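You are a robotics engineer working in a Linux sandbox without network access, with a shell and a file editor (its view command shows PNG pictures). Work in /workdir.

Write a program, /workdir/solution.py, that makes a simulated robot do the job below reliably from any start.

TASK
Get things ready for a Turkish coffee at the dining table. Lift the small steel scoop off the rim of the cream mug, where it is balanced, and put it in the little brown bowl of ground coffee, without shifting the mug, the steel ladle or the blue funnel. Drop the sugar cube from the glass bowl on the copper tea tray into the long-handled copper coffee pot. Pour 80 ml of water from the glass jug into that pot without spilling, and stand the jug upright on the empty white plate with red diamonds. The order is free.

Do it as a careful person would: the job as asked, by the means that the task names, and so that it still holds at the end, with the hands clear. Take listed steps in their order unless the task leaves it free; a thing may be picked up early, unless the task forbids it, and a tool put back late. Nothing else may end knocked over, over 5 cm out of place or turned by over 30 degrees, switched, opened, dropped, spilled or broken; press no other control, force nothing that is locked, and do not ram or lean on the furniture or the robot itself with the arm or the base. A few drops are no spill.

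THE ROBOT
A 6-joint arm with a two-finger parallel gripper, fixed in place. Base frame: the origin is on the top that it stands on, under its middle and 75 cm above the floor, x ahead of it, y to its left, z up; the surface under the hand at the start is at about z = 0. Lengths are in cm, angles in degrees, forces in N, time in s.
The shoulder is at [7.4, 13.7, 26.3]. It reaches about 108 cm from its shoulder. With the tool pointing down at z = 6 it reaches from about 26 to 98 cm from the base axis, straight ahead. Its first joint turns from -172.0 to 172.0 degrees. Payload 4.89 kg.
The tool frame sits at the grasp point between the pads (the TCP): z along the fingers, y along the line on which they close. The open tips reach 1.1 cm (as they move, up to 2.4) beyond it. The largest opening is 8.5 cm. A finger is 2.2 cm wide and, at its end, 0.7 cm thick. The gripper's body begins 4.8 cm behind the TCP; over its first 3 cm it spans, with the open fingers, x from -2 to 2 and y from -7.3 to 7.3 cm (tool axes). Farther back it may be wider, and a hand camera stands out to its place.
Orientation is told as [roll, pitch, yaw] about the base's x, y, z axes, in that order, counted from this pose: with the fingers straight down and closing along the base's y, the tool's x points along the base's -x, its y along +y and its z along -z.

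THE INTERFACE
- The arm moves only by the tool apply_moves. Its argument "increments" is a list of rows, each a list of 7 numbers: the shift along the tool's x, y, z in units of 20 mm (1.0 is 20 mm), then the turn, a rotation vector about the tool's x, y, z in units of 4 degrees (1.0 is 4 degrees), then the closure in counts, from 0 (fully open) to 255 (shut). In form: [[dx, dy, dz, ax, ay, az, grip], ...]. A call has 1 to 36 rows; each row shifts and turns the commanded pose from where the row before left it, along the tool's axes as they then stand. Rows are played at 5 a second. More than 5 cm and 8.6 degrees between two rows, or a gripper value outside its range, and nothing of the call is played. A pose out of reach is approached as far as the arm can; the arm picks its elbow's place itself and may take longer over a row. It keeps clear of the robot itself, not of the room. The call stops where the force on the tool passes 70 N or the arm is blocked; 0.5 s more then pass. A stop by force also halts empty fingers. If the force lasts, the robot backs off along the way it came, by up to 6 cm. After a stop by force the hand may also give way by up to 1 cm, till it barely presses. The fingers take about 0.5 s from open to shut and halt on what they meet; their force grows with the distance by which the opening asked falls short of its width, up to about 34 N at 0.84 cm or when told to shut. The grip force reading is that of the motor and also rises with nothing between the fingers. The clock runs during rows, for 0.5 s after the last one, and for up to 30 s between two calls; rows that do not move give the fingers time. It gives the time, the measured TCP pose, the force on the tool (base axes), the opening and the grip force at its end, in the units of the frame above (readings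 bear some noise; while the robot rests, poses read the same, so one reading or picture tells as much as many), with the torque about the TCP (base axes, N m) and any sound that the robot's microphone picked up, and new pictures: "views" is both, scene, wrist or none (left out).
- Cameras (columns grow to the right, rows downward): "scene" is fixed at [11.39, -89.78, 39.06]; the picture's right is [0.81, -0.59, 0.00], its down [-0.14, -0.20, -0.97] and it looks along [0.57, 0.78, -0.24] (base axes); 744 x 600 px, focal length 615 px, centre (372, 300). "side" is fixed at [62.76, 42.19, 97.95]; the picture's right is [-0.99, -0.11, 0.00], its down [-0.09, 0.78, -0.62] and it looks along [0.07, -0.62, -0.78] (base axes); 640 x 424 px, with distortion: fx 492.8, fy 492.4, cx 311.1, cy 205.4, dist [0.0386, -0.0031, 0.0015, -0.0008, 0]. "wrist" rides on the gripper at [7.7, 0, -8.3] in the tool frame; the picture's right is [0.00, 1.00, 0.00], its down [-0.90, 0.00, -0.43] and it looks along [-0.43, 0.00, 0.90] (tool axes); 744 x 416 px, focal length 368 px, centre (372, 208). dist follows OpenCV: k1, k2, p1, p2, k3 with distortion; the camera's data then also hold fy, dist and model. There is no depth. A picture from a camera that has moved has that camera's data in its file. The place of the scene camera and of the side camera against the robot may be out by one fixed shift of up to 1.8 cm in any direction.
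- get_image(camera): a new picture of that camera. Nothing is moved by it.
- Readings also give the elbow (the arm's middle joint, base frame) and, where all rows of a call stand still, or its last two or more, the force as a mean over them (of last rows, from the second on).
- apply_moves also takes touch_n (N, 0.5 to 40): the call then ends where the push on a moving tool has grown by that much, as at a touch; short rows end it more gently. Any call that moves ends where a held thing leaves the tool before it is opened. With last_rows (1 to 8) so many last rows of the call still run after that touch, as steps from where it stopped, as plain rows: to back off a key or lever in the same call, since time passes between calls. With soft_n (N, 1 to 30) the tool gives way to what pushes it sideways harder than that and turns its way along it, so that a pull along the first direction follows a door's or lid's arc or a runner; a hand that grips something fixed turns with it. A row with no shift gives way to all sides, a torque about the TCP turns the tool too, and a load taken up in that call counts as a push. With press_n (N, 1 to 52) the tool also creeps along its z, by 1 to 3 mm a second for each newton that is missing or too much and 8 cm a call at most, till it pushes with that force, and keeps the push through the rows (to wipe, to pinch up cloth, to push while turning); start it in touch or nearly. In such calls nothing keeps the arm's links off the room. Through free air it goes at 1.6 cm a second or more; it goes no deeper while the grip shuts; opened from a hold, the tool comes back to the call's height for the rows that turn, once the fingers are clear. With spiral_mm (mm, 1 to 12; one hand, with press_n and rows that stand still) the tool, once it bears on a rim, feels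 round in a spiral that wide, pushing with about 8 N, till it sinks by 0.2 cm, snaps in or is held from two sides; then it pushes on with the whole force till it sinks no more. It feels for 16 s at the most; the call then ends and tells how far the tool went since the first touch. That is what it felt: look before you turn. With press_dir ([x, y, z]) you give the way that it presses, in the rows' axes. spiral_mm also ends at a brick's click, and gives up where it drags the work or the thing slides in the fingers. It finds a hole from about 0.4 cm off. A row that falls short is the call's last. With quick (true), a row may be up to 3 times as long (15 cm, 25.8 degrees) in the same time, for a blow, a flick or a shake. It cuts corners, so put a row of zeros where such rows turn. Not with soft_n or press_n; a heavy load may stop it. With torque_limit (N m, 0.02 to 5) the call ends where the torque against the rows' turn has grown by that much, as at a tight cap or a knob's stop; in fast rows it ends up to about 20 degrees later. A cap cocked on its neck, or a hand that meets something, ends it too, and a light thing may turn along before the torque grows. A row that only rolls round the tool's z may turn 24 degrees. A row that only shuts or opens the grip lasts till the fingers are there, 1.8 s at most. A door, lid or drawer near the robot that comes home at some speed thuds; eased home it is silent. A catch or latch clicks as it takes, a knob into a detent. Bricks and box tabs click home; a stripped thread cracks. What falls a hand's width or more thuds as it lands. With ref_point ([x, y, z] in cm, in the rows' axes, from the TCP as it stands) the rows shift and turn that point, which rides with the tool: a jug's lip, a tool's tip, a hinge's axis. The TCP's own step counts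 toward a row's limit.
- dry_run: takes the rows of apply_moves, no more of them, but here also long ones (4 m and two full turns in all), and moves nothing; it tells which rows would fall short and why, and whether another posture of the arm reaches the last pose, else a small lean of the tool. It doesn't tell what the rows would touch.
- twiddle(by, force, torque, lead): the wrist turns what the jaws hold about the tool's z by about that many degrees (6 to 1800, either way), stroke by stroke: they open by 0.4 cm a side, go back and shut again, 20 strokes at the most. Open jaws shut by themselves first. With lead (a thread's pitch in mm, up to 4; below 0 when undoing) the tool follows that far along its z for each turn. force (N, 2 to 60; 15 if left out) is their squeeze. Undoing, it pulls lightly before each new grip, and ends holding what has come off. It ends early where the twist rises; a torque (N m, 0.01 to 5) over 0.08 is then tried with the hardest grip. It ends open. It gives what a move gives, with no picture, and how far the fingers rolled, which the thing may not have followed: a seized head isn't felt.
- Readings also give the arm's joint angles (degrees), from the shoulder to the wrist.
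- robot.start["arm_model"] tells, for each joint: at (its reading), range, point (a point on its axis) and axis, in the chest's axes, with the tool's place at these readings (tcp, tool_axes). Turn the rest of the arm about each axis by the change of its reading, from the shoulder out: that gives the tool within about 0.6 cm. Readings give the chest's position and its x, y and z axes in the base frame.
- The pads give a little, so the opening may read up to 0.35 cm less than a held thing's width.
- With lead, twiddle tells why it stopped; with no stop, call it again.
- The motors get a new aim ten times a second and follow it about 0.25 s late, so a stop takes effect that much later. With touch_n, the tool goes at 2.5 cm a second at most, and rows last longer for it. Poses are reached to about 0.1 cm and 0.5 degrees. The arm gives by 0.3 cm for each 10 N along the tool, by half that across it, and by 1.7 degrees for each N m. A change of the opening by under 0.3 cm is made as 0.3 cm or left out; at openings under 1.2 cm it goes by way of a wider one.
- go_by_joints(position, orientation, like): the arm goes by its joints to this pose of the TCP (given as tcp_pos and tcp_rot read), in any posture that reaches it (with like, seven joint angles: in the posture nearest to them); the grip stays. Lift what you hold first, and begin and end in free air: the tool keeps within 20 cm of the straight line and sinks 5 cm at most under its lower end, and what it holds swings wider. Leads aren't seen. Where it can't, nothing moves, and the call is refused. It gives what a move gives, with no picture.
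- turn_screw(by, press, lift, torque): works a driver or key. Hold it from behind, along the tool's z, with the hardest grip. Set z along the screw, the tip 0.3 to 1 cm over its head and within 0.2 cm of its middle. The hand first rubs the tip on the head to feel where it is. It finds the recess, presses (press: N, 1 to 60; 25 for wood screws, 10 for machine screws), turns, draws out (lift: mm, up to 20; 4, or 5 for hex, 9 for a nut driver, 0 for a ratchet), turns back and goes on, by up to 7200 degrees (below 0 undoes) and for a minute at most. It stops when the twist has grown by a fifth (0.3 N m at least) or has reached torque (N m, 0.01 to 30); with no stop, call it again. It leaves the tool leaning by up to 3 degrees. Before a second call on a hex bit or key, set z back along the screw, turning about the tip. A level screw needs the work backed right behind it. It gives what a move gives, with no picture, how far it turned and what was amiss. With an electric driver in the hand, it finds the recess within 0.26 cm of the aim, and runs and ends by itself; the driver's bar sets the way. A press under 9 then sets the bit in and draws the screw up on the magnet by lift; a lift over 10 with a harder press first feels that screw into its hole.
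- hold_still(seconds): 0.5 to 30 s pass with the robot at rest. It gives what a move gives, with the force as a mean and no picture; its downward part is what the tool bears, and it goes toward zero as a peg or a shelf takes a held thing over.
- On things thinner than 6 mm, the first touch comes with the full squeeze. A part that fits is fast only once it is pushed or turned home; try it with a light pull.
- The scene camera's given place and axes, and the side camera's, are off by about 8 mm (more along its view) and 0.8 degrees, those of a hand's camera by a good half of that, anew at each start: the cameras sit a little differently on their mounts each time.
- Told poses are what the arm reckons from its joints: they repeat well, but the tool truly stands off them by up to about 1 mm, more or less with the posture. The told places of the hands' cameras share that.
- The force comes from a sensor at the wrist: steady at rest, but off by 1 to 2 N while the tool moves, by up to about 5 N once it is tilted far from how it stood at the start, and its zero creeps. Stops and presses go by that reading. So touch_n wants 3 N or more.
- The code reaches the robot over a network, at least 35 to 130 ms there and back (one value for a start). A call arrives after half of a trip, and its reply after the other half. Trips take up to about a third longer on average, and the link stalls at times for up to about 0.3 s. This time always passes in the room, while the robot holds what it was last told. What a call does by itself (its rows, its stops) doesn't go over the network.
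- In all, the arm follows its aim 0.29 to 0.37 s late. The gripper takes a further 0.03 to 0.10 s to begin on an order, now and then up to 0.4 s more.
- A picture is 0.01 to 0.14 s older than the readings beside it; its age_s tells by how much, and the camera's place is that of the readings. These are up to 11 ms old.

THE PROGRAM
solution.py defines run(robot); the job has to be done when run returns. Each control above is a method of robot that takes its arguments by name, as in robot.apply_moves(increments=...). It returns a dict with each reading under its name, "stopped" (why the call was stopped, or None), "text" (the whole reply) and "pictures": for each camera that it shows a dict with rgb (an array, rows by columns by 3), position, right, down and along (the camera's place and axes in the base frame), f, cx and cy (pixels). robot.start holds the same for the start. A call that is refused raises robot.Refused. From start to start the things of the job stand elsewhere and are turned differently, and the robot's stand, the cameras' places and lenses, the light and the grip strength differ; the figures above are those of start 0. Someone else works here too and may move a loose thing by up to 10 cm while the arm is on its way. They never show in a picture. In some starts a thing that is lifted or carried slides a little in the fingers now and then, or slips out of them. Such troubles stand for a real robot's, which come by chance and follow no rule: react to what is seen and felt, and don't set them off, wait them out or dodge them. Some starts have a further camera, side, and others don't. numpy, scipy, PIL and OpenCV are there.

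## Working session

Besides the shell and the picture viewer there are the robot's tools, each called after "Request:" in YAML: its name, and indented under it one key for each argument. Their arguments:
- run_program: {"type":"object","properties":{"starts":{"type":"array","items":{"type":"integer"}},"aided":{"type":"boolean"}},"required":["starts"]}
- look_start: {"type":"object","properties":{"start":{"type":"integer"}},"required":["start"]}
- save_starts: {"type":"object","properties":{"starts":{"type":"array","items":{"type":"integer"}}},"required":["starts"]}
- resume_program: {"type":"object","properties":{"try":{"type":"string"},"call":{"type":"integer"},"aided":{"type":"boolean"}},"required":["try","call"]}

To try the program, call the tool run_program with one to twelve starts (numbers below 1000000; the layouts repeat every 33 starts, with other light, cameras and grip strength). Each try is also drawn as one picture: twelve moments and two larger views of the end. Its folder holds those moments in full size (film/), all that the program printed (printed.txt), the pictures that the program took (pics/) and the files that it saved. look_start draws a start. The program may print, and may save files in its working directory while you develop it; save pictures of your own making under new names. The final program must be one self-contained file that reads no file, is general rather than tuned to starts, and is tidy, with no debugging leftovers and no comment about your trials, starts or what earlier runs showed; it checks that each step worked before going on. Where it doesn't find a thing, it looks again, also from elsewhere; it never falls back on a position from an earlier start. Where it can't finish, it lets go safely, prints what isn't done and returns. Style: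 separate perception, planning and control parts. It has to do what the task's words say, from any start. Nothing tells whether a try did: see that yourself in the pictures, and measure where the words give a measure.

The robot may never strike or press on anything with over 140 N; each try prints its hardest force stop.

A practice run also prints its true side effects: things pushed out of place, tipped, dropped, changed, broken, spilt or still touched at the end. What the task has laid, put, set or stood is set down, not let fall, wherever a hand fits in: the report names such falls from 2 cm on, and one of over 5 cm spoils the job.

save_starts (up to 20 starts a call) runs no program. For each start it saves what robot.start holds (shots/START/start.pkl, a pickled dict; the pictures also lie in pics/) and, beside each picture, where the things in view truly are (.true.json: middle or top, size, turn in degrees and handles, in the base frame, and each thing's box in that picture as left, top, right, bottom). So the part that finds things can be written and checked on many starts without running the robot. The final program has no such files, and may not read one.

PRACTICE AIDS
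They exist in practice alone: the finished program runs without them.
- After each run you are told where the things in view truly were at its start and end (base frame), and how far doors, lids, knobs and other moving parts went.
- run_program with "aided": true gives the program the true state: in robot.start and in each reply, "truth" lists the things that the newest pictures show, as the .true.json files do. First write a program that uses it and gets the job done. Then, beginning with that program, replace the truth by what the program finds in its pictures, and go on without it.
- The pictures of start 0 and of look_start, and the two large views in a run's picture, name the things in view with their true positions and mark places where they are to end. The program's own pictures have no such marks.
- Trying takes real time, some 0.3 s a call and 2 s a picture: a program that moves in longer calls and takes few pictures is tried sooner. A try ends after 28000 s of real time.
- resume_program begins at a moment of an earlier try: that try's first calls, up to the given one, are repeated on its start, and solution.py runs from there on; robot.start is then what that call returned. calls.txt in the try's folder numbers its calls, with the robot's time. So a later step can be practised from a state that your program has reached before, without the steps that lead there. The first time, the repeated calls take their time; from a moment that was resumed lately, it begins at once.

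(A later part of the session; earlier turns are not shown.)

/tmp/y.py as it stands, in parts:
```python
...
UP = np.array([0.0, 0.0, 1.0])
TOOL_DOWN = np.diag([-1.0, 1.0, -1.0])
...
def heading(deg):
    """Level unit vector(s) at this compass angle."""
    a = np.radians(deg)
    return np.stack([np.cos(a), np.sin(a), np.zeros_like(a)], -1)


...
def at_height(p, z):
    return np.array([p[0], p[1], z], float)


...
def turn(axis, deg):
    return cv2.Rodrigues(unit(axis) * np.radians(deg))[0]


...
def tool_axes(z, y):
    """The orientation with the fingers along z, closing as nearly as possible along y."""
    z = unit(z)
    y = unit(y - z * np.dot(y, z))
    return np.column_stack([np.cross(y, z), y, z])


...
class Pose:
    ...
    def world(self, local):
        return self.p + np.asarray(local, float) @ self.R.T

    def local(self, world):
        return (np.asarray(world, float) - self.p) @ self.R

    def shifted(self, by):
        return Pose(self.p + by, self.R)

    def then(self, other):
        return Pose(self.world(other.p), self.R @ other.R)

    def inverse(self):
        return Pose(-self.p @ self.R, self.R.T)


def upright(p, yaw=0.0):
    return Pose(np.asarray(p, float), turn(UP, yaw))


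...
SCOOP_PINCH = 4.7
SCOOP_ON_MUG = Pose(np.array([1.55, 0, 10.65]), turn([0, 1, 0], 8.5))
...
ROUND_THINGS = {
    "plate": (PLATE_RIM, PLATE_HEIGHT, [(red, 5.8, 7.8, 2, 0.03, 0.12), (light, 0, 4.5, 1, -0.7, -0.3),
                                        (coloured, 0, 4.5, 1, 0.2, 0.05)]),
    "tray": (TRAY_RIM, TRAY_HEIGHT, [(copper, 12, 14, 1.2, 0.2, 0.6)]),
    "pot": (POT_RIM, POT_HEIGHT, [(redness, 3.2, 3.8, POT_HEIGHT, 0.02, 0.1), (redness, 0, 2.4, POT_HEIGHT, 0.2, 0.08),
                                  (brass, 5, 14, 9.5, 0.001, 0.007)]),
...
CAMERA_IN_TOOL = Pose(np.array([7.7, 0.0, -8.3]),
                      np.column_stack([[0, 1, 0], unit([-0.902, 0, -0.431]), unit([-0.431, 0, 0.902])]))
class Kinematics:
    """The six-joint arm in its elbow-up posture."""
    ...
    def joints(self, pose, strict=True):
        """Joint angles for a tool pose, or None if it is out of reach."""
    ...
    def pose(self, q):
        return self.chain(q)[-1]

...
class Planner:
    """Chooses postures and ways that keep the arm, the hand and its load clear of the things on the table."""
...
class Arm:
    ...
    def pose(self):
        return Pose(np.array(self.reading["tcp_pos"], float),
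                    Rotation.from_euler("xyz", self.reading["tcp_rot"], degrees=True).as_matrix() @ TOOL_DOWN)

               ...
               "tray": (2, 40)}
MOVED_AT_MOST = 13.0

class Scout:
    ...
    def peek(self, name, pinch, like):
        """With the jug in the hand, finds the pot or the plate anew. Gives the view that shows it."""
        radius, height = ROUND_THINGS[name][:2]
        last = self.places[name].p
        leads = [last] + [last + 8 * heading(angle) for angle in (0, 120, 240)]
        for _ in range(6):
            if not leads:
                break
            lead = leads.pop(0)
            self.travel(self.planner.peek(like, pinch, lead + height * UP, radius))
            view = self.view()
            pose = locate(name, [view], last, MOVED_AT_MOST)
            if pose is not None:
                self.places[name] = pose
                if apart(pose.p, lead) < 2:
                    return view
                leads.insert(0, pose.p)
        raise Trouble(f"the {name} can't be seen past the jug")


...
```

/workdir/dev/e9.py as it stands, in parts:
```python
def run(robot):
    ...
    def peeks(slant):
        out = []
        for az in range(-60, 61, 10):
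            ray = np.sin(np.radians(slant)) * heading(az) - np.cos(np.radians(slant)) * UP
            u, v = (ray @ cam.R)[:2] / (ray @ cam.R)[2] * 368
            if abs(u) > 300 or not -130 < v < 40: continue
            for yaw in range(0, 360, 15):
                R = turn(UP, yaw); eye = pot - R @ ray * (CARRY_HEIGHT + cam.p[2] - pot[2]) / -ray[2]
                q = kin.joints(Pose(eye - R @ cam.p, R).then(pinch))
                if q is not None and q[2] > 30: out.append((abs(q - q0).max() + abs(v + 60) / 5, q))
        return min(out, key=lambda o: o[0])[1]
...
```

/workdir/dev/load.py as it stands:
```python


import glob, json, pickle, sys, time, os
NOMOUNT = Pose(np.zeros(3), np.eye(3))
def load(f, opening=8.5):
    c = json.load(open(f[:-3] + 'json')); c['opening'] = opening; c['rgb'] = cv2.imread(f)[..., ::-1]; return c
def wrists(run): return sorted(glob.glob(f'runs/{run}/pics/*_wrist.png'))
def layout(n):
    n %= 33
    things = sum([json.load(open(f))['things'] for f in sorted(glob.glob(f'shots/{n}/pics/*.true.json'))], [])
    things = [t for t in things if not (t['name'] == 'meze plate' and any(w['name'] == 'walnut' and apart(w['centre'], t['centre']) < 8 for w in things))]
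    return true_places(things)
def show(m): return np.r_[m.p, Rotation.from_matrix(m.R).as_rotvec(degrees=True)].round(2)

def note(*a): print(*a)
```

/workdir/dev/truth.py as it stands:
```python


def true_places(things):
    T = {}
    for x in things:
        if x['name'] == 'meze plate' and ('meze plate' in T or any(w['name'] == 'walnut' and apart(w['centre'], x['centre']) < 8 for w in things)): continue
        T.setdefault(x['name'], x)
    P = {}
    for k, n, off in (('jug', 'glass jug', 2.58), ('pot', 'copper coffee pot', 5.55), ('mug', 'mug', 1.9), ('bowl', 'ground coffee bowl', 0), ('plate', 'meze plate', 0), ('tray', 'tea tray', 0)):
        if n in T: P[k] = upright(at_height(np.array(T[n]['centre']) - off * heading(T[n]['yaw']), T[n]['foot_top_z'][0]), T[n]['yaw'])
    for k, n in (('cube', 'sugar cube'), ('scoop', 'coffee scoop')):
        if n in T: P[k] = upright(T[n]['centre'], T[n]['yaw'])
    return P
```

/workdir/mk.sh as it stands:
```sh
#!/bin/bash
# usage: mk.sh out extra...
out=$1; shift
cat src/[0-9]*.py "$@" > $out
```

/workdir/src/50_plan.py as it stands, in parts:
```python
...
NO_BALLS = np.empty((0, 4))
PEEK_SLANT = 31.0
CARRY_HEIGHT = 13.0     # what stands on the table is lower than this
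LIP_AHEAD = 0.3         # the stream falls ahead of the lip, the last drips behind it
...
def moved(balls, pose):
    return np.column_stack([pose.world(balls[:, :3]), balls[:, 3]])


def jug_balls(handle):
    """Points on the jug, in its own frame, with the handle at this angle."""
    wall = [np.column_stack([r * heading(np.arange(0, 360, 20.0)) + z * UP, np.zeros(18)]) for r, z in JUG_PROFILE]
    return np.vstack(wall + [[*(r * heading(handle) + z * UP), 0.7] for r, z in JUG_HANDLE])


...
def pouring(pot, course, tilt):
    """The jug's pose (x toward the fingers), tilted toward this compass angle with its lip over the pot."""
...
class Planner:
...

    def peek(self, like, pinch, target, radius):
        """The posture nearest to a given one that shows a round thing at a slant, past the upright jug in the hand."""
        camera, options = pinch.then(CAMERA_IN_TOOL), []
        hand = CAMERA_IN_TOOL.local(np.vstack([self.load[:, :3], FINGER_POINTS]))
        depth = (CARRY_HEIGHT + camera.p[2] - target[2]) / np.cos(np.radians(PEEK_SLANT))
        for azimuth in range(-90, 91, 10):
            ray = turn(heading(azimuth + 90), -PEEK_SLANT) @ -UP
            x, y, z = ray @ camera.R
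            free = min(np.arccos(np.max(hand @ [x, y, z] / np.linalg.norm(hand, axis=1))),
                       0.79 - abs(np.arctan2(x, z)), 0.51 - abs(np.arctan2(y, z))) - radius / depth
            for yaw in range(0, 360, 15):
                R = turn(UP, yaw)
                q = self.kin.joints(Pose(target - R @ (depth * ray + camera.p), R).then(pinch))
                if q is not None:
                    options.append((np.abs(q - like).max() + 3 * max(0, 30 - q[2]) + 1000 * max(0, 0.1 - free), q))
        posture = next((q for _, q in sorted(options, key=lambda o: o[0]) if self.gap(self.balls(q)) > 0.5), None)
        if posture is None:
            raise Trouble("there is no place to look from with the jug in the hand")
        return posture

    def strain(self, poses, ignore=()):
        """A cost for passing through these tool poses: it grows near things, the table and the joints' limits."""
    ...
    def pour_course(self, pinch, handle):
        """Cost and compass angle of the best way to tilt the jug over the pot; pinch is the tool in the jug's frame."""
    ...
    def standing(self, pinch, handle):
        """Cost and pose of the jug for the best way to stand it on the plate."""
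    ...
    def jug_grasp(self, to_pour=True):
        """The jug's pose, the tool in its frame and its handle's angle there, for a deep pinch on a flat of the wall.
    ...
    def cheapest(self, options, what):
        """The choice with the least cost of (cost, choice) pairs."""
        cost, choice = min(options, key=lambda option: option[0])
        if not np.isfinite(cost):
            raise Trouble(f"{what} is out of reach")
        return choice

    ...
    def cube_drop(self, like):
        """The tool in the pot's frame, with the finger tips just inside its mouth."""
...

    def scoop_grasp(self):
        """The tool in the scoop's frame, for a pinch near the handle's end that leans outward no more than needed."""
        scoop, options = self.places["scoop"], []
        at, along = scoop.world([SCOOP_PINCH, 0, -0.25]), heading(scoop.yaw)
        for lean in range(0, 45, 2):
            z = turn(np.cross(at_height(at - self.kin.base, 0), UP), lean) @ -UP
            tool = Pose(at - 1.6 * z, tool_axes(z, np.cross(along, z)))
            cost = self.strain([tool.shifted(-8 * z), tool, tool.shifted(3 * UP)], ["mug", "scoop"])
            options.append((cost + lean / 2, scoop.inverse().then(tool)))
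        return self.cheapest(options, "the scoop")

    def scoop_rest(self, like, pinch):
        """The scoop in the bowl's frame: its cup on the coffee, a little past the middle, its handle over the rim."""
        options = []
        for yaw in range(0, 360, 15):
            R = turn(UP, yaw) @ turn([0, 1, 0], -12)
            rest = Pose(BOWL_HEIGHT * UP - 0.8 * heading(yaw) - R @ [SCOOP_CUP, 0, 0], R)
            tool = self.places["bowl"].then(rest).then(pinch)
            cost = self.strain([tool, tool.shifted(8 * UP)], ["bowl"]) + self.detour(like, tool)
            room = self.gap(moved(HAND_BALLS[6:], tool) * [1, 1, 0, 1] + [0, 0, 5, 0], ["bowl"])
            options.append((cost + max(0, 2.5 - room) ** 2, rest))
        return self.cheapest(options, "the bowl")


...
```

```bash
cd /workdir && cat > /tmp/x4.py <<'EOF'
n = 29
st = pickle.load(open(f'shots/{n}/start.pkl', 'rb')); kin = Kinematics(st); P = layout(n); pl = Planner(kin, P); print(kin.limits, kin.base)
P['scoop'] = scoop = upright(at_height(P['mug'].p, 0), P['scoop'].yaw).then(SCOOP_ON_MUG)
at, along = scoop.world([SCOOP_PINCH, 0, -0.25]), heading(scoop.yaw); print(at)
for lean in range(-20, 45, 10):
    z = turn(np.cross(at_height(at - kin.base, 0), UP), lean) @ -UP
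    tool = Pose(at - 1.6 * z, tool_axes(z, np.cross(along, z))); print(lean, z.round(2), kin.joints(tool, False).round(), kin.joints(tool) is not None)
EOF
./mk.sh /tmp/y.py dev/truth.py dev/load.py /tmp/x4.py && python3 /tmp/y.py
```

```text
[[-166.  166.]
 [ -91.  108.]
 [  12.  160.]
 [ -62.  269.]
 [  15.  165.]
 [-171.  171.]] [ 5.99e+00 -1.00e-02  2.63e+01]
[29.80585567 -9.0091958   9.7080418 ]
-20 [-0.32  0.12 -0.94] [ -44.   -1.  145.  125.   98. -173.] False
-10 [-0.16  0.06 -0.98] [ -47.   -8.  152.  135.   94. -179.] False
0 [ 0.  0. -1.] [-52. -16. 160. 144.  90. 176.] False
10 [ 0.16 -0.06 -0.98] [-60. -24. 167. 151.  84. 168.] FalseTraceback (most recent call last):
  File "/tmp/y.py", line 1406, in <module>
    tool = Pose(at - 1.6 * z, tool_axes(z, np.cross(along, z))); print(lean, z.round(2), kin.joints(tool, False).round(), kin.joints(tool) is not None)
                                                                                         ^^^^^^^^^^^^^^^^^^^^^^^^^^^^^
AttributeError: 'NoneType' object has no attribute 'round'
```

```bash
cd /workdir && python3 - <<'EOF'
s = open('src/50_plan.py').read()
i, j = s.index('    def scoop_grasp(self):'), s.index('    def scoop_rest(')
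s = s[:i] + '''    def scoop_grasp(self):
        """The tool in the scoop's frame, for a pinch near the handle's end that leans no more than the reach needs."""
        scoop, options = self.places["scoop"], []
        at, along, across = scoop.world([SCOOP_PINCH, 0, -0.25]), heading(scoop.yaw), heading(scoop.yaw + 90)
        for roll in range(-36, 37, 3):
            for pitch in range(-30, 31, 10):
                R = turn(along, roll) @ turn(across, pitch) @ tool_axes(-UP, across)
                tool = Pose(at - 1.6 * R[:, 2], R)
                cost = self.strain([tool.shifted(-8 * R[:, 2]), tool, tool.shifted(3 * UP)], ["mug"])
                options.append((cost + abs(roll) / 2 + abs(pitch) / 3, scoop.inverse().then(tool)))
        return self.cheapest(options, "the scoop")

''' + s[j:]
s = s.replace("def peek(self, like, pinch, target, radius):", "def peek(self, like, pinch, target, radius, slant):").replace("np.radians(PEEK_SLANT)", "np.radians(slant)").replace("-PEEK_SLANT)", "-slant)").replace("\nPEEK_SLANT = 31.0", "")
open('src/50_plan.py', 'w').write(s)
s = open('src/70_job.py').read()
s = s.replace("lead + height * UP, radius))", "lead + height * UP, radius, PEEK_SLANTS[name]))").replace("MOVED_AT_MOST = 13.0", 'PEEK_SLANTS = {"pot": 31, "plate": 42}\nMOVED_AT_MOST = 13.0')
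open('src/70_job.py', 'w').write(s)
EOF
cat > /tmp/x4.py <<'EOF'
for n in range(33):
    st = pickle.load(open(f'shots/{n}/start.pkl', 'rb')); kin = Kinematics(st); P = layout(n); P.setdefault('tray', upright([47, -32, 0] if P['pot'].p[0] > 60 else [65, 18, 0] if n != 29 else [72, 25, 0]))
    pl = Planner(kin, P); q = kin.joints(Pose(np.array(st['tcp_pos']), TOOL_DOWN)); t0 = time.time()
    P['scoop'] = upright(at_height(P['mug'].p, 0), P['scoop'].yaw).then(SCOOP_ON_MUG); sg = pl.scoop_grasp(); T = P['scoop'].then(sg)
    pl.scoop_rest(q, sg); pl.cube_drop(q)
    jug, pinch, handle = pl.jug_grasp(); del P['jug']; pl.load = moved(jug_balls(handle), pinch.inverse()); out = []
    for name in ('pot', 'plate'):
        r, h = ROUND_THINGS[name][:2]; like = kin.joints(pouring(P['pot'].p, pl.pour_course(pinch, handle)[1], 0).then(pinch)) if name == 'pot' else kin.joints(pl.standing(pinch, handle)[1].then(pinch))
        qq = pl.peek(like, pinch, P[name].p + h * UP, r, PEEK_SLANTS[name]); l = kin.pose(qq).then(CAMERA_IN_TOOL).local(P[name].p + h * UP); out.append(((l[:2] / l[2] * 368).round().tolist(), round(abs(qq - like).max())))
    print(n, 'scoop z', (turn(UP, -P['scoop'].yaw) @ T.R[:, 2]).round(2), T.R[:, 0] @ P['scoop'].R[:, 0] < 0, handle, pinch.R[:, 1].round(1), pinch.R[:, 2].round(1), out, round(time.time() - t0, 1))
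EOF
./mk.sh /tmp/y.py dev/truth.py dev/load.py /tmp/x4.py && python3 /tmp/y.py; ./mk.sh solution.py dev/truth.py dev/log.py dev/dry.py
```

```text
0 scoop z [-0.   -0.26 -0.97] True -54 [1. 0. 0.] [ 0.  0. -1.] [([178.0, -58.0], 16), ([213.0, 27.0], 43)] 4.1
1 scoop z [-0.   -0.26 -0.97] True 54 [1. 0. 0.] [ 0.  0. -1.] [([178.0, -58.0], 16), ([213.0, 27.0], 49)] 3.1
2 scoop z [-0.   -0.26 -0.97] True 54 [1. 0. 0.] [ 0.  0. -1.] [([178.0, -58.0], 16), ([213.0, 27.0], 49)] 3.5
3 scoop z [-0.   -0.26 -0.97] True 54 [1. 0. 0.] [ 0.  0. -1.] [([178.0, -58.0], 16), ([213.0, 27.0], 53)] 3.2
4 scoop z [-0.   -0.26 -0.97] True 54 [1. 0. 0.] [ 0.  0. -1.] [([178.0, -58.0], 16), ([213.0, 27.0], 52)] 4.0
5 scoop z [ 0.    0.36 -0.93] True -54 [1. 0. 0.] [ 0.  -0.2 -1. ] [([126.0, -85.0], 12), ([169.0, -21.0], 34)] 10.2
6 scoop z [-0.   -0.26 -0.97] True -54 [1. 0. 0.] [ 0.  0. -1.] [([178.0, -58.0], 16), ([213.0, 27.0], 38)] 4.0
7 scoop z [-0.   -0.26 -0.97] True 54 [1. 0. 0.] [ 0.  0. -1.] [([178.0, -58.0], 16), ([213.0, 27.0], 57)] 3.8
8 scoop z [-0.   -0.26 -0.97] True -54 [1. 0. 0.] [ 0.  0. -1.] [([178.0, -58.0], 16), ([213.0, 27.0], 46)] 4.0
9 scoop z [-0.   -0.26 -0.97] True -54 [1. 0. 0.] [ 0.  0. -1.] [([178.0, -58.0], 16), ([213.0, 27.0], 33)] 4.0
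10 scoop z [-0.   -0.26 -0.97] True 54 [1. 0. 0.] [ 0.  0. -1.] [([178.0, -58.0], 16), ([213.0, 27.0], 47)] 3.2
11 scoop z [-0.   -0.21 -0.98] True -54 [1. 0. 0.] [ 0.  -0.2 -1. ] [([126.0, -85.0], 12), ([169.0, -21.0], 38)] 7.4
12 scoop z [-0.   -0.26 -0.97] True -54 [1. 0. 0.] [ 0.  0. -1.] [([178.0, -58.0], 16), ([213.0, 27.0], 45)] 3.1
13 scoop z [-0.   -0.26 -0.97] True 54 [1. 0. 0.] [ 0.  0. -1.] [([178.0, -58.0], 16), ([213.0, 27.0], 58)] 3.4
14 scoop z [-0.   -0.21 -0.98] True -54 [1. 0. 0.] [ 0.  0. -1.] [([178.0, -58.0], 16), ([213.0, 27.0], 36)] 4.1
15 scoop z [-0.   -0.26 -0.97] True 54 [1. 0. 0.] [ 0.  0. -1.] [([178.0, -58.0], 16), ([213.0, 27.0], 49)] 3.8
16 scoop z [ 0.   -0.21 -0.98] True -54 [1. 0. 0.] [ 0.  0. -1.] [([178.0, -58.0], 16), ([213.0, 27.0], 65)] 2.9
17 scoop z [-0.   -0.26 -0.97] True 54 [1. 0. 0.] [ 0.  0. -1.] [([178.0, -58.0], 16), ([213.0, 27.0], 38)] 3.9
18 scoop z [-0.   -0.26 -0.97] True 54 [1. 0. 0.] [ 0.  0. -1.] [([178.0, -58.0], 16), ([213.0, 27.0], 54)] 3.9
19 scoop z [-0.   -0.26 -0.97] True 54 [1. 0. 0.] [ 0.  0. -1.] [([178.0, -58.0], 16), ([213.0, 27.0], 65)] 2.6
20 scoop z [-0.   -0.26 -0.97] True 54 [1. 0. 0.] [ 0.  0. -1.] [([178.0, -58.0], 16), ([213.0, 27.0], 44)] 3.8
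21 scoop z [-0.   -0.26 -0.97] True 54 [1. 0. 0.] [ 0.  0. -1.] [([178.0, -58.0], 16), ([213.0, 27.0], 38)] 2.9
22 scoop z [-0.   -0.26 -0.97] True -54 [1. 0. 0.] [ 0.  0. -1.] [([178.0, -58.0], 16), ([213.0, 27.0], 47)] 3.0
23 scoop z [ 0.  0. -1.] True 54 [1. 0. 0.] [ 0.  0. -1.] [([123.0, -6.0], 23), ([213.0, 27.0], 50)] 2.2
24 scoop z [-0.   -0.26 -0.97] True 54 [1. 0. 0.] [ 0.  0. -1.] [([178.0, -58.0], 16), ([213.0, 27.0], 44)] 3.3
25 scoop z [-0.   -0.26 -0.97] True 54 [1. 0. 0.] [ 0.  0. -1.] [([178.0, -58.0], 16), ([213.0, 27.0], 35)] 3.0
26 scoop z [-0.   -0.26 -0.97] True -54 [1. 0. 0.] [ 0.  0. -1.] [([178.0, -58.0], 16), ([213.0, 27.0], 57)] 3.8
27 scoop z [ 0.  0. -1.] True -54 [1. 0. 0.] [ 0.  0. -1.] [([123.0, -6.0], 23), ([213.0, 27.0], 74)] 2.6
28 scoop z [-0.   -0.26 -0.97] True 54 [1. 0. 0.] [ 0.  0. -1.] [([178.0, -58.0], 16), ([213.0, 27.0], 48)] 3.8
29 scoop z [ 0.17 -0.1  -0.98] True 54 [1. 0. 0.] [ 0.  -0.3 -0.9] [([63.0, -107.0], 18), ([221.0, -104.0], 18)] 5.7
30 scoop z [-0.   -0.26 -0.97] True -54 [1. 0. 0.] [ 0.  0. -1.] [([178.0, -58.0], 16), ([213.0, 27.0], 40)] 2.9
31 scoop z [-0.    0.45 -0.89] True -54 [1. 0. 0.] [ 0.  -0.2 -1. ] [([126.0, -85.0], 12), ([169.0, -21.0], 43)] 10.4
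32 scoop z [-0.   -0.26 -0.97] True 54 [1. 0. 0.] [ 0.  0. -1.] [([178.0, -58.0], 16), ([213.0, 27.0], 36)] 3.6
```

Request:
run_program:
  starts: [2,3,4,7,13,16,27,29]
  aided: true

```text
start 2: the program ran to its end; ended at 322 s after 133 calls; force stops 0; side effects: none; picture: runs/017_start2/film.png
truly, at the start (base frame, cm): ladle middle [111.0, -27.0, 4.8], turned 90.0 degrees; funnel middle [122.0, -26.0, 6.7], turned 90.0 degrees; mug middle [101.0, -27.8, 5.2], turned -90.0 degrees; coffee scoop middle [101.0, -24.3, 9.9], turned 90.0 degrees; ground coffee bowl middle [82.5, -28.3, 1.5], turned -56.0 degrees; sugar cube middle [46.1, -39.4, 1.5], turned 4.0 degrees; copper coffee pot middle [71.5, -43.0, 5.3], turned 180.0 degrees; glass jug middle [81.8, -6.3, 8.5], turned 70.0 degrees; meze plate middle [38.5, 1.4, 1.3], turned 128.0 degrees; tea glass middle [53.0, -26.0, 5.6], turned 0.0 degrees; tea glass middle [41.0, -26.0, 5.6], turned 0.0 degrees; tea saucer middle [53.0, -26.0, 1.5], turned 0.0 degrees; coffee mill crank middle [23.5, -31.0, 19.3], turned to -0.0 degrees (shut 0.0, open 360.0); tea spoon middle [55.5, -36.1, 0.6], turned 90.0 degrees; tea tray middle [47.0, -32.0, 1.0], turned 0.0 degrees; tea saucer middle [41.0, -26.0, 1.5], turned 0.0 degrees
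truly, at the end (base frame, cm): ladle middle [111.0, -27.0, 4.8], turned 90.0 degrees; funnel middle [122.0, -26.0, 6.7], turned 90.0 degrees; mug middle [101.0, -27.8, 5.2], turned -90.0 degrees; coffee scoop middle [80.4, -25.2, 2.5], turned 116.0 degrees; ground coffee bowl middle [82.5, -28.3, 1.5], turned -56.0 degrees; sugar cube middle [76.8, -43.0, 1.0], turned -16.0 degrees; copper coffee pot middle [71.5, -43.0, 5.3], turned -180.0 degrees; glass jug middle [40.0, -0.2, 9.6], turned -54.0 degrees; meze plate middle [38.5, 1.4, 1.3], turned 128.0 degrees; tea glass middle [53.0, -26.0, 5.6], turned 0.0 degrees; tea saucer middle [53.0, -26.0, 1.5], turned 0.0 degrees; tea spoon middle [55.5, -36.1, 0.6], turned 90.0 degrees; round baking tray middle [112.0, -27.0, 1.8], turned 0.0 degrees; tea tray middle [47.0, -32.0, 1.0], turned 0.0 degrees; sugar bowl middle [46.9, -38.7, 2.0], turned 0.0 degrees; tea glass middle [41.0, -26.0, 5.6], turned 0.0 degrees
truly, parts that move: coffee mill crank turns from 0 (shut) to 360 (open) degrees: -0 at the start, -0 to -0 on the way, -0 at the end
All done, with 80 ml in the pot.

start 3: the program ran to its end; ended at 306 s after 133 calls; force stops 0; side effects: none; picture: runs/017_start3/film.png
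truly, at the start (base frame, cm): ladle middle [111.0, -27.0, 4.8], turned 90.0 degrees; funnel middle [122.0, -26.0, 6.7], turned 90.0 degrees; mug middle [101.0, -27.8, 5.2], turned -90.0 degrees; coffee scoop middle [101.0, -24.3, 9.9], turned 90.0 degrees; ground coffee bowl middle [70.2, -29.4, 1.5], turned 57.0 degrees; sugar cube middle [46.1, -39.4, 1.5], turned 4.0 degrees; copper coffee pot middle [71.5, -43.0, 5.3], turned 180.0 degrees; glass jug middle [67.4, 6.9, 8.5], turned -151.0 degrees; meze plate middle [42.5, -3.3, 1.3], turned -62.0 degrees; coffee mill crank middle [23.5, -31.0, 19.3], turned to -0.0 degrees (shut 0.0, open 360.0); tea glass middle [41.0, -26.0, 5.6], turned 0.0 degrees; hand coffee mill middle [23.5, -25.0, 8.5], turned 180.0 degrees; tea saucer middle [41.0, -26.0, 1.5], turned 0.0 degrees; coffee cup middle [23.5, -23.5, 3.8], turned 90.0 degrees; tea glass middle [53.0, -26.0, 5.6], turned 0.0 degrees; tea spoon middle [38.5, -36.1, 0.6], turned 90.0 degrees
truly, at the end (base frame, cm): ladle middle [111.0, -27.0, 4.8], turned 90.0 degrees; funnel middle [122.0, -26.0, 6.7], turned 90.0 degrees; mug middle [101.0, -27.8, 5.2], turned -90.0 degrees; coffee scoop middle [74.0, -28.3, 2.6], turned 11.0 degrees; ground coffee bowl middle [70.2, -29.4, 1.5], turned 57.0 degrees; sugar cube middle [76.6, -43.2, 1.0], turned -20.0 degrees; copper coffee pot middle [71.4, -43.1, 5.3], turned 180.0 degrees; glass jug middle [43.8, -0.8, 9.5], turned 55.0 degrees; meze plate middle [42.4, -3.3, 1.3], turned -61.0 degrees; tea glass middle [53.0, -26.0, 5.6], turned 0.0 degrees; tea saucer middle [53.0, -26.0, 1.5], turned 0.0 degrees; tea spoon middle [55.5, -36.1, 0.6], turned 90.0 degrees; tea tray middle [47.0, -32.0, 1.0],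 turned 0.0 degrees; sugar bowl middle [46.9, -38.7, 2.0], turned -1.0 degrees; tea glass middle [41.0, -26.0, 5.6], turned 0.0 degrees; tea saucer middle [41.0, -26.0, 1.5], turned 0.0 degrees
truly, parts that move: coffee mill crank turns from 0 (shut) to 360 (open) degrees: -0 at the start, -0 to -0 on the way, -0 at the end
All done, with 80 ml in the pot.

start 4: the program ran to its end; ended at 318 s after 133 calls; force stops 0; side effects: none; picture: runs/017_start4/film.png
truly, at the start (base frame, cm): ladle middle [111.0, -27.0, 4.8], turned 90.0 degrees; funnel middle [122.0, -26.0, 6.7], turned 90.0 degrees; mug middle [101.0, -27.8, 5.2], turned -90.0 degrees; coffee scoop middle [101.0, -24.3, 9.9], turned 90.0 degrees; ground coffee bowl middle [75.5, -19.4, 1.5], turned 155.0 degrees; sugar cube middle [46.1, -39.4, 1.5], turned 4.0 degrees; copper coffee pot middle [71.5, -43.0, 5.3], turned 180.0 degrees; glass jug middle [78.2, 3.8, 8.5], turned -172.0 degrees; meze plate middle [44.4, -3.6, 1.3], turned 160.0 degrees
truly, at the end (base frame, cm): ladle middle [111.0, -27.0, 4.8], turned 90.0 degrees; funnel middle [122.0, -26.0, 6.7], turned 90.0 degrees; mug middle [101.0, -27.8, 5.2], turned -90.0 degrees; coffee scoop middle [73.4, -16.5, 2.5], turned 116.0 degrees; ground coffee bowl middle [75.5, -19.4, 1.5], turned 155.0 degrees; sugar cube middle [76.6, -42.9, 1.0], turned -8.0 degrees; copper coffee pot middle [71.5, -43.0, 5.3], turned -180.0 degrees; glass jug middle [45.5, -1.2, 9.7], turned 55.0 degrees; meze plate middle [44.4, -3.5, 1.3], turned 161.0 degrees; tea glass middle [53.0, -26.0, 5.6], turned 0.0 degrees; tea saucer middle [53.0, -26.0, 1.5], turned 0.0 degrees; tea spoon middle [55.5, -36.1, 0.6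], turned 90.0 degrees; tea tray middle [47.0, -32.0, 1.0], turned 0.0 degrees; tea glass middle [41.0, -26.0, 5.6], turned 0.0 degrees; tea saucer middle [41.0, -26.0, 1.5], turned 0.0 degrees; sugar bowl middle [46.8, -38.6, 2.0], turned 0.0 degrees
truly, parts that move: coffee mill crank turns from 0 (shut) to 360 (open) degrees: -0 at the start, -0 to -0 on the way, -0 at the end
All done, with 80 ml in the pot.

start 7: the program crashed; ended at 15 s after 10 calls; force stops 0; side effects: none; picture: runs/017_start7/film.png
truly, at the start (base frame, cm): ladle middle [111.0, -27.0, 4.8], turned 90.0 degrees; funnel middle [122.0, -26.0, 6.7], turned 90.0 degrees; mug middle [101.0, -27.8, 5.2], turned -90.0 degrees; coffee scoop middle [101.0, -24.3, 9.9], turned 90.0 degrees; ground coffee bowl middle [64.1, -10.7, 1.5], turned 11.0 degrees; sugar cube middle [46.1, -39.4, 1.5], turned 4.0 degrees; copper coffee pot middle [71.5, -43.0, 5.3], turned 180.0 degrees; glass jug middle [85.8, 2.6, 8.5], turned -86.0 degrees; meze plate middle [40.5, -3.9, 1.3], turned 148.0 degrees
truly, at the end (base frame, cm): ladle middle [111.0, -27.0, 4.8], turned 90.0 degrees; funnel middle [122.0, -26.0, 6.7], turned 90.0 degrees; mug middle [101.0, -27.8, 5.2], turned -90.0 degrees; coffee scoop middle [101.0, -24.3, 9.9], turned 90.0 degrees; ground coffee bowl middle [64.1, -10.7, 1.5], turned 11.0 degrees; sugar cube middle [46.1, -39.4, 1.5], turned 4.0 degrees; copper coffee pot middle [71.5, -43.0, 5.3], turned 180.0 degrees; glass jug middle [85.8, 2.6, 8.5], turned -86.0 degrees; meze plate middle [40.5, -3.9, 1.3], turned 148.0 degrees
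Traceback (most recent call last):
  File "solution.py", line 1431, in run
    JOB[0].run(); note('cpu', round(time.process_time() - t0))
    ~~~~~~~~~~^^
  File "solution.py", line 1170, in run
    undone = [f"{name} ({trouble})" for name, step in steps if (trouble := self.attempt(step))]
                                                                           ~~~~~~~~~~~~^^^^^^
  File "solution.py", line 1177, in attempt
    return step()
  File "solution.py", line 1226, in find_things
    self.scout.calibrate()
    ~~~~~~~~~~~~~~~~~~~~^^
  File "solution.py", line 1078, in calibrate
    near = self.candidates("bowl")[0]
           ~~~~~~~~~~~~~~~~~~~~~~~^^^
IndexError: list index out of range

start 13: the program ran to its end; ended at 881 s after 422 calls; force stops 3, the hardest at 80 N; side effects: water jug was dropped, not set down; picture: runs/017_start13/film.png
truly, at the start (base frame, cm): ladle middle [111.0, -27.0, 4.8], turned 90.0 degrees; funnel middle [122.0, -26.0, 6.7], turned 90.0 degrees; mug middle [101.0, -27.8, 5.2], turned -90.0 degrees; coffee scoop middle [101.0, -24.3, 9.9], turned 90.0 degrees; ground coffee bowl middle [81.6, -21.8, 1.5], turned 176.0 degrees; sugar cube middle [46.1, -39.4, 1.5], turned 4.0 degrees; copper coffee pot middle [71.5, -43.0, 5.3], turned 180.0 degrees; glass jug middle [85.9, 2.1, 8.5], turned 33.0 degrees; meze plate middle [33.9, -6.7, 1.3], turned 178.0 degrees; coffee mill crank middle [23.5, -31.0, 19.3], turned to -0.0 degrees (shut 0.0, open 360.0); tea glass middle [41.0, -26.0, 5.6], turned 0.0 degrees; tea glass middle [53.0, -26.0, 5.6], turned 0.0 degrees; tea saucer middle [41.0, -26.0, 1.5], turned 0.0 degrees; hand coffee mill middle [23.5, -25.0, 8.5], turned 180.0 degrees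; tea tray middle [47.0, -32.0, 1.0], turned 0.0 degrees; sugar bowl middle [47.0, -38.5, 2.0], turned 0.0 degrees
truly, at the end (base frame, cm): ladle middle [111.0, -27.0, 4.8], turned 90.0 degrees; funnel middle [122.0, -26.0, 6.7], turned 90.0 degrees; mug middle [101.0, -27.8, 5.2], turned -90.0 degrees; coffee scoop middle [79.7, -18.6, 2.5], turned 116.0 degrees; ground coffee bowl middle [81.6, -21.8, 1.5], turned 176.0 degrees; sugar cube middle [76.8, -43.0, 1.0], turned -14.0 degrees; copper coffee pot middle [71.5, -43.0, 5.3], turned -180.0 degrees; glass jug middle [54.9, 11.6, 8.5], turned 30.0 degrees; meze plate middle [33.9, -6.7, 1.3], turned 178.0 degrees; tea glass middle [53.0, -26.0, 5.6], turned 0.0 degrees; tea saucer middle [53.0, -26.0, 1.5], turned 0.0 degrees; tea spoon middle [55.5, -36.1, 0.6], turned 90.0 degrees; round baking tray middle [112.0, -27.0, 1.8], turned 0.0 degrees; tea tray middle [47.0, -32.0, 1.0], turned 0.0 degrees; tea glass middle [41.0, -26.0, 5.6], turned 0.0 degrees; sugar bowl middle [46.9, -38.6, 2.0], turned -1.0 degrees
truly, parts that move: coffee mill crank turns from 0 (shut) to 360 (open) degrees: -0 at the start, -0 to -0 on the way, -0 at the end; nutcracker lever turns from 0 (shut) to 60 (open) degrees: -0 at the start, -0 to -0 on the way, -0 at the end
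Trouble: the arm fell short of its aim
Trouble: the scoop is nowhere to be seen
Trouble: the arm fell short of its aim
Trouble: the arm fell short of its aim
Trouble: stopped in row 22: the force on the tool passed its limit at 80 N (the readings are from after the stop); the commanded pose is now the measured one
Trouble: stopped in row 22: the force on the tool passed its limit at 79 N (the readings are from after the stop); the commanded pose is now the measured one
Trouble: stopped in row 22: the force on the tool passed its limit at 79 N (the readings are from after the stop); the commanded pose is now the measured one
Not done: stand the jug on the plate (stopped in row 22: the force on the tool passed its limit at 79 N (the readings are from after the stop); the commanded pose is now the measured one)

start 16: the program ran to its end; ended at 468 s after 221 calls; force stops 0; side effects: none; picture: runs/017_start16/film.png
truly, at the start (base frame, cm): ladle middle [111.0, -27.0, 4.8], turned 90.0 degrees; funnel middle [122.0, -26.0, 6.7], turned 90.0 degrees; mug middle [100.9, -23.4, 5.2], turned -85.0 degrees; coffee scoop middle [100.5, -19.9, 9.9], turned 95.0 degrees; ground coffee bowl middle [79.4, -17.5, 1.5], turned -111.0 degrees; sugar cube middle [46.1, -39.4, 1.5], turned 4.0 degrees; copper coffee pot middle [71.5, -43.0, 5.3], turned 180.0 degrees; glass jug middle [75.3, -0.5, 8.5], turned -5.0 degrees; meze plate middle [35.5, 3.6, 1.3], turned -9.0 degrees; coffee mill crank middle [23.5, -31.0, 19.3], turned to -0.0 degrees (shut 0.0, open 360.0); tea glass middle [41.0, -26.0, 5.6], turned 0.0 degrees; tea glass middle [53.0, -26.0, 5.6], turned 0.0 degrees; hand coffee mill middle [23.5, -25.0, 8.5], turned 180.0 degrees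; tea saucer middle [41.0, -26.0, 1.5], turned 0.0 degrees; coffee cup middle [23.5, -23.5, 3.8], turned 90.0 degrees; tea saucer middle [53.0, -26.0, 1.5], turned 0.0 degrees
truly, at the end (base frame, cm): ladle middle [111.0, -27.0, 4.8], turned 90.0 degrees; funnel middle [122.0, -26.0, 6.7], turned 90.0 degrees; mug middle [100.9, -23.4, 5.2], turned -85.0 degrees; coffee scoop middle [77.5, -14.5, 2.5], turned 116.0 degrees; ground coffee bowl middle [79.4, -17.5, 1.5], turned -111.0 degrees; sugar cube middle [77.0, -43.1, 1.0], turned -16.0 degrees; copper coffee pot middle [71.5, -43.0, 5.3], turned -180.0 degrees; glass jug middle [37.3, 2.5, 9.6], turned -43.0 degrees; meze plate middle [35.6, 3.9, 1.3], turned -8.0 degrees; tea glass middle [53.0, -26.0, 5.6], turned 0.0 degrees; tea saucer middle [53.0, -26.0, 1.5], turned 0.0 degrees; tea spoon middle [55.5, -36.1, 0.6], turned 90.0 degrees; tea tray middle [47.0, -32.0, 1.0], turned 0.0 degrees; tea glass middle [41.0, -26.0, 5.6], turned 0.0 degrees; round baking tray middle [112.0, -27.0, 1.8], turned 0.0 degrees; tea saucer middle [41.0, -26.0, 1.5], turned 0.0 degrees
truly, parts that move: coffee mill crank turns from 0 (shut) to 360 (open) degrees: -0 at the start, -0 to -0 on the way, -0 at the end
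Trouble: the arm fell short of its aim
Trouble: the arm fell short of its aim
All done, with 80 ml in the pot.

start 27: the program ran to its end; ended at 567 s after 312 calls; force stops 0; side effects: none; picture: runs/017_start27/film.png
truly, at the start (base frame, cm): ladle middle [22.6, -31.1, 4.8], turned -45.0 degrees; funnel middle [15.6, -39.6, 6.7], turned -45.0 degrees; mug middle [29.1, -23.5, 5.2], turned 135.0 degrees; coffee scoop middle [31.6, -25.9, 9.9], turned -45.0 degrees; ground coffee bowl middle [54.5, -18.4, 1.5], turned -69.0 degrees; sugar cube middle [59.7, 23.6, 1.5], turned -131.0 degrees; copper coffee pot middle [39.3, 8.2, 5.3], turned 45.0 degrees; glass jug middle [74.0, -30.0, 8.5], turned -130.0 degrees; meze plate middle [98.2, 0.8, 1.3], turned -10.0 degrees; round baking tray middle [21.9, -31.8, 1.8], turned -135.0 degrees
truly, at the end (base frame, cm): ladle middle [22.6, -31.1, 4.8], turned -45.0 degrees; funnel middle [15.6, -39.6, 6.7], turned -45.0 degrees; mug middle [29.1, -23.5, 5.2], turned 135.0 degrees; coffee scoop middle [57.9, -17.6, 2.5], turned 15.0 degrees; ground coffee bowl middle [54.5, -18.4, 1.5], turned -69.0 degrees; sugar cube middle [35.5, 4.2, 1.0], turned 173.0 degrees; copper coffee pot middle [39.3, 8.2, 5.3], turned 45.0 degrees; glass jug middle [95.6, -1.0, 9.9], turned -144.0 degrees; meze plate middle [98.0, 0.8, 1.3], turned -7.0 degrees; tea glass middle [64.3, 9.2, 5.6], turned -135.0 degrees; tea saucer middle [64.3, 9.2, 1.5], turned -135.0 degrees; tea spoon middle [55.4, 14.6, 0.6], turned -45.0 degrees; tea tray middle [64.3, 17.7, 1.0], turned -135.0 degrees; tea glass middle [72.8, 17.7, 5.6], turned -135.0 degrees; tea saucer middle [72.8, 17.7, 1.5], turned -135.0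 degrees; sugar bowl middle [59.9, 22.5, 2.0], turned -134.0 degrees
truly, parts that move: coffee mill crank turns from 0 (shut) to 360 (open) degrees: -0 at the start, -0 to -0 on the way, -0 at the end
Trouble: the pot can't be seen past the jug
Trouble: the pot can't be seen past the jug
Trouble: the pot can't be seen past the jug
All done, with 80 ml in the pot.

start 29: the program ran to its end; ended at 453 s after 223 calls; force stops 0; side effects: none; picture: runs/017_start29/film.png
truly, at the start (base frame, cm): ladle middle [29.7, -24.0, 4.8], turned -45.0 degrees; funnel middle [22.6, -32.5, 6.7], turned -45.0 degrees; mug middle [35.2, -15.0, 5.2], turned -48.0 degrees; coffee scoop middle [32.9, -12.4, 9.9], turned 132.0 degrees; ground coffee bowl middle [45.8, -4.0, 1.5], turned 8.0 degrees; sugar cube middle [66.8, 30.6, 1.5], turned -131.0 degrees; copper coffee pot middle [46.3, 15.2, 5.3], turned 45.0 degrees; glass jug middle [63.2, -14.2, 8.5], turned -135.0 degrees; meze plate middle [102.3, 13.5, 1.3], turned 63.0 degrees; walnut middle [45.4, 42.6, 2.6], turned -45.0 degrees; walnut middle [45.4, 46.5, 2.6], turned -135.0 degrees; walnut middle [49.3, 42.6, 2.6], turned 45.0 degrees; walnut middle [49.3, 46.5, 2.6], turned 135.0 degrees; meze plate middle [47.4, 44.6, 1.3], turned -135.0 degrees
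truly, at the end (base frame, cm): ladle middle [29.7, -24.0, 4.8], turned -45.0 degrees; funnel middle [22.6, -32.5, 6.7], turned -45.0 degrees; mug middle [35.2, -15.0, 5.2], turned -48.0 degrees; coffee scoop middle [32.9, -12.4, 9.9], turned 132.0 degrees; ground coffee bowl middle [45.8, -4.0, 1.5], turned 8.0 degrees; sugar cube middle [42.3, 11.0, 1.0], turned 160.0 degrees; copper coffee pot middle [46.3, 15.2, 5.3], turned 45.0 degrees; glass jug middle [61.8, -15.0, 8.5], turned -157.0 degrees; meze plate middle [102.3, 13.5, 1.3], turned 63.0 degrees; tea spoon middle [62.5, 21.7, 0.6], turned -45.0 degrees; tea glass middle [71.4, 16.3, 5.6], turned -135.0 degrees; tea saucer middle [71.4, 16.3, 1.5], turned -135.0 degrees; walnut middle [45.4, 42.6, 2.6], turned -45.0 degrees; sugar bowl middle [66.9, 29.5, 2.0], turned -133.0 degrees; round baking tray middle [29.0, -24.7, 1.8], turned -135.0 degrees; walnut middle [49.3, 42.6, 2.6], turned 45.0 degrees
truly, parts that move: coffee mill crank turns from 0 (shut) to 360 (open) degrees: -0 at the start, -0 to -0 on the way, -0 at the end
Trouble: the fingers missed the jug
Trouble: the fingers missed the jug
Trouble: the fingers missed the jug
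Trouble: the fingers missed the jug
Trouble: the fingers missed the jug
Trouble: the fingers missed the jug
Trouble: the fingers missed the jug
Trouble: the fingers met something on their way into the jug
Trouble: there is no free way for the arm
Trouble: there is no free way for the arm
Trouble: there is no free way for the arm
Trouble: there is no free way for the arm
Not done: pour the water into the pot (the fingers missed the jug); stand the jug on the plate (the fingers met something on their way into the jug); put the scoop into the bowl (there is no free way for the arm)
```

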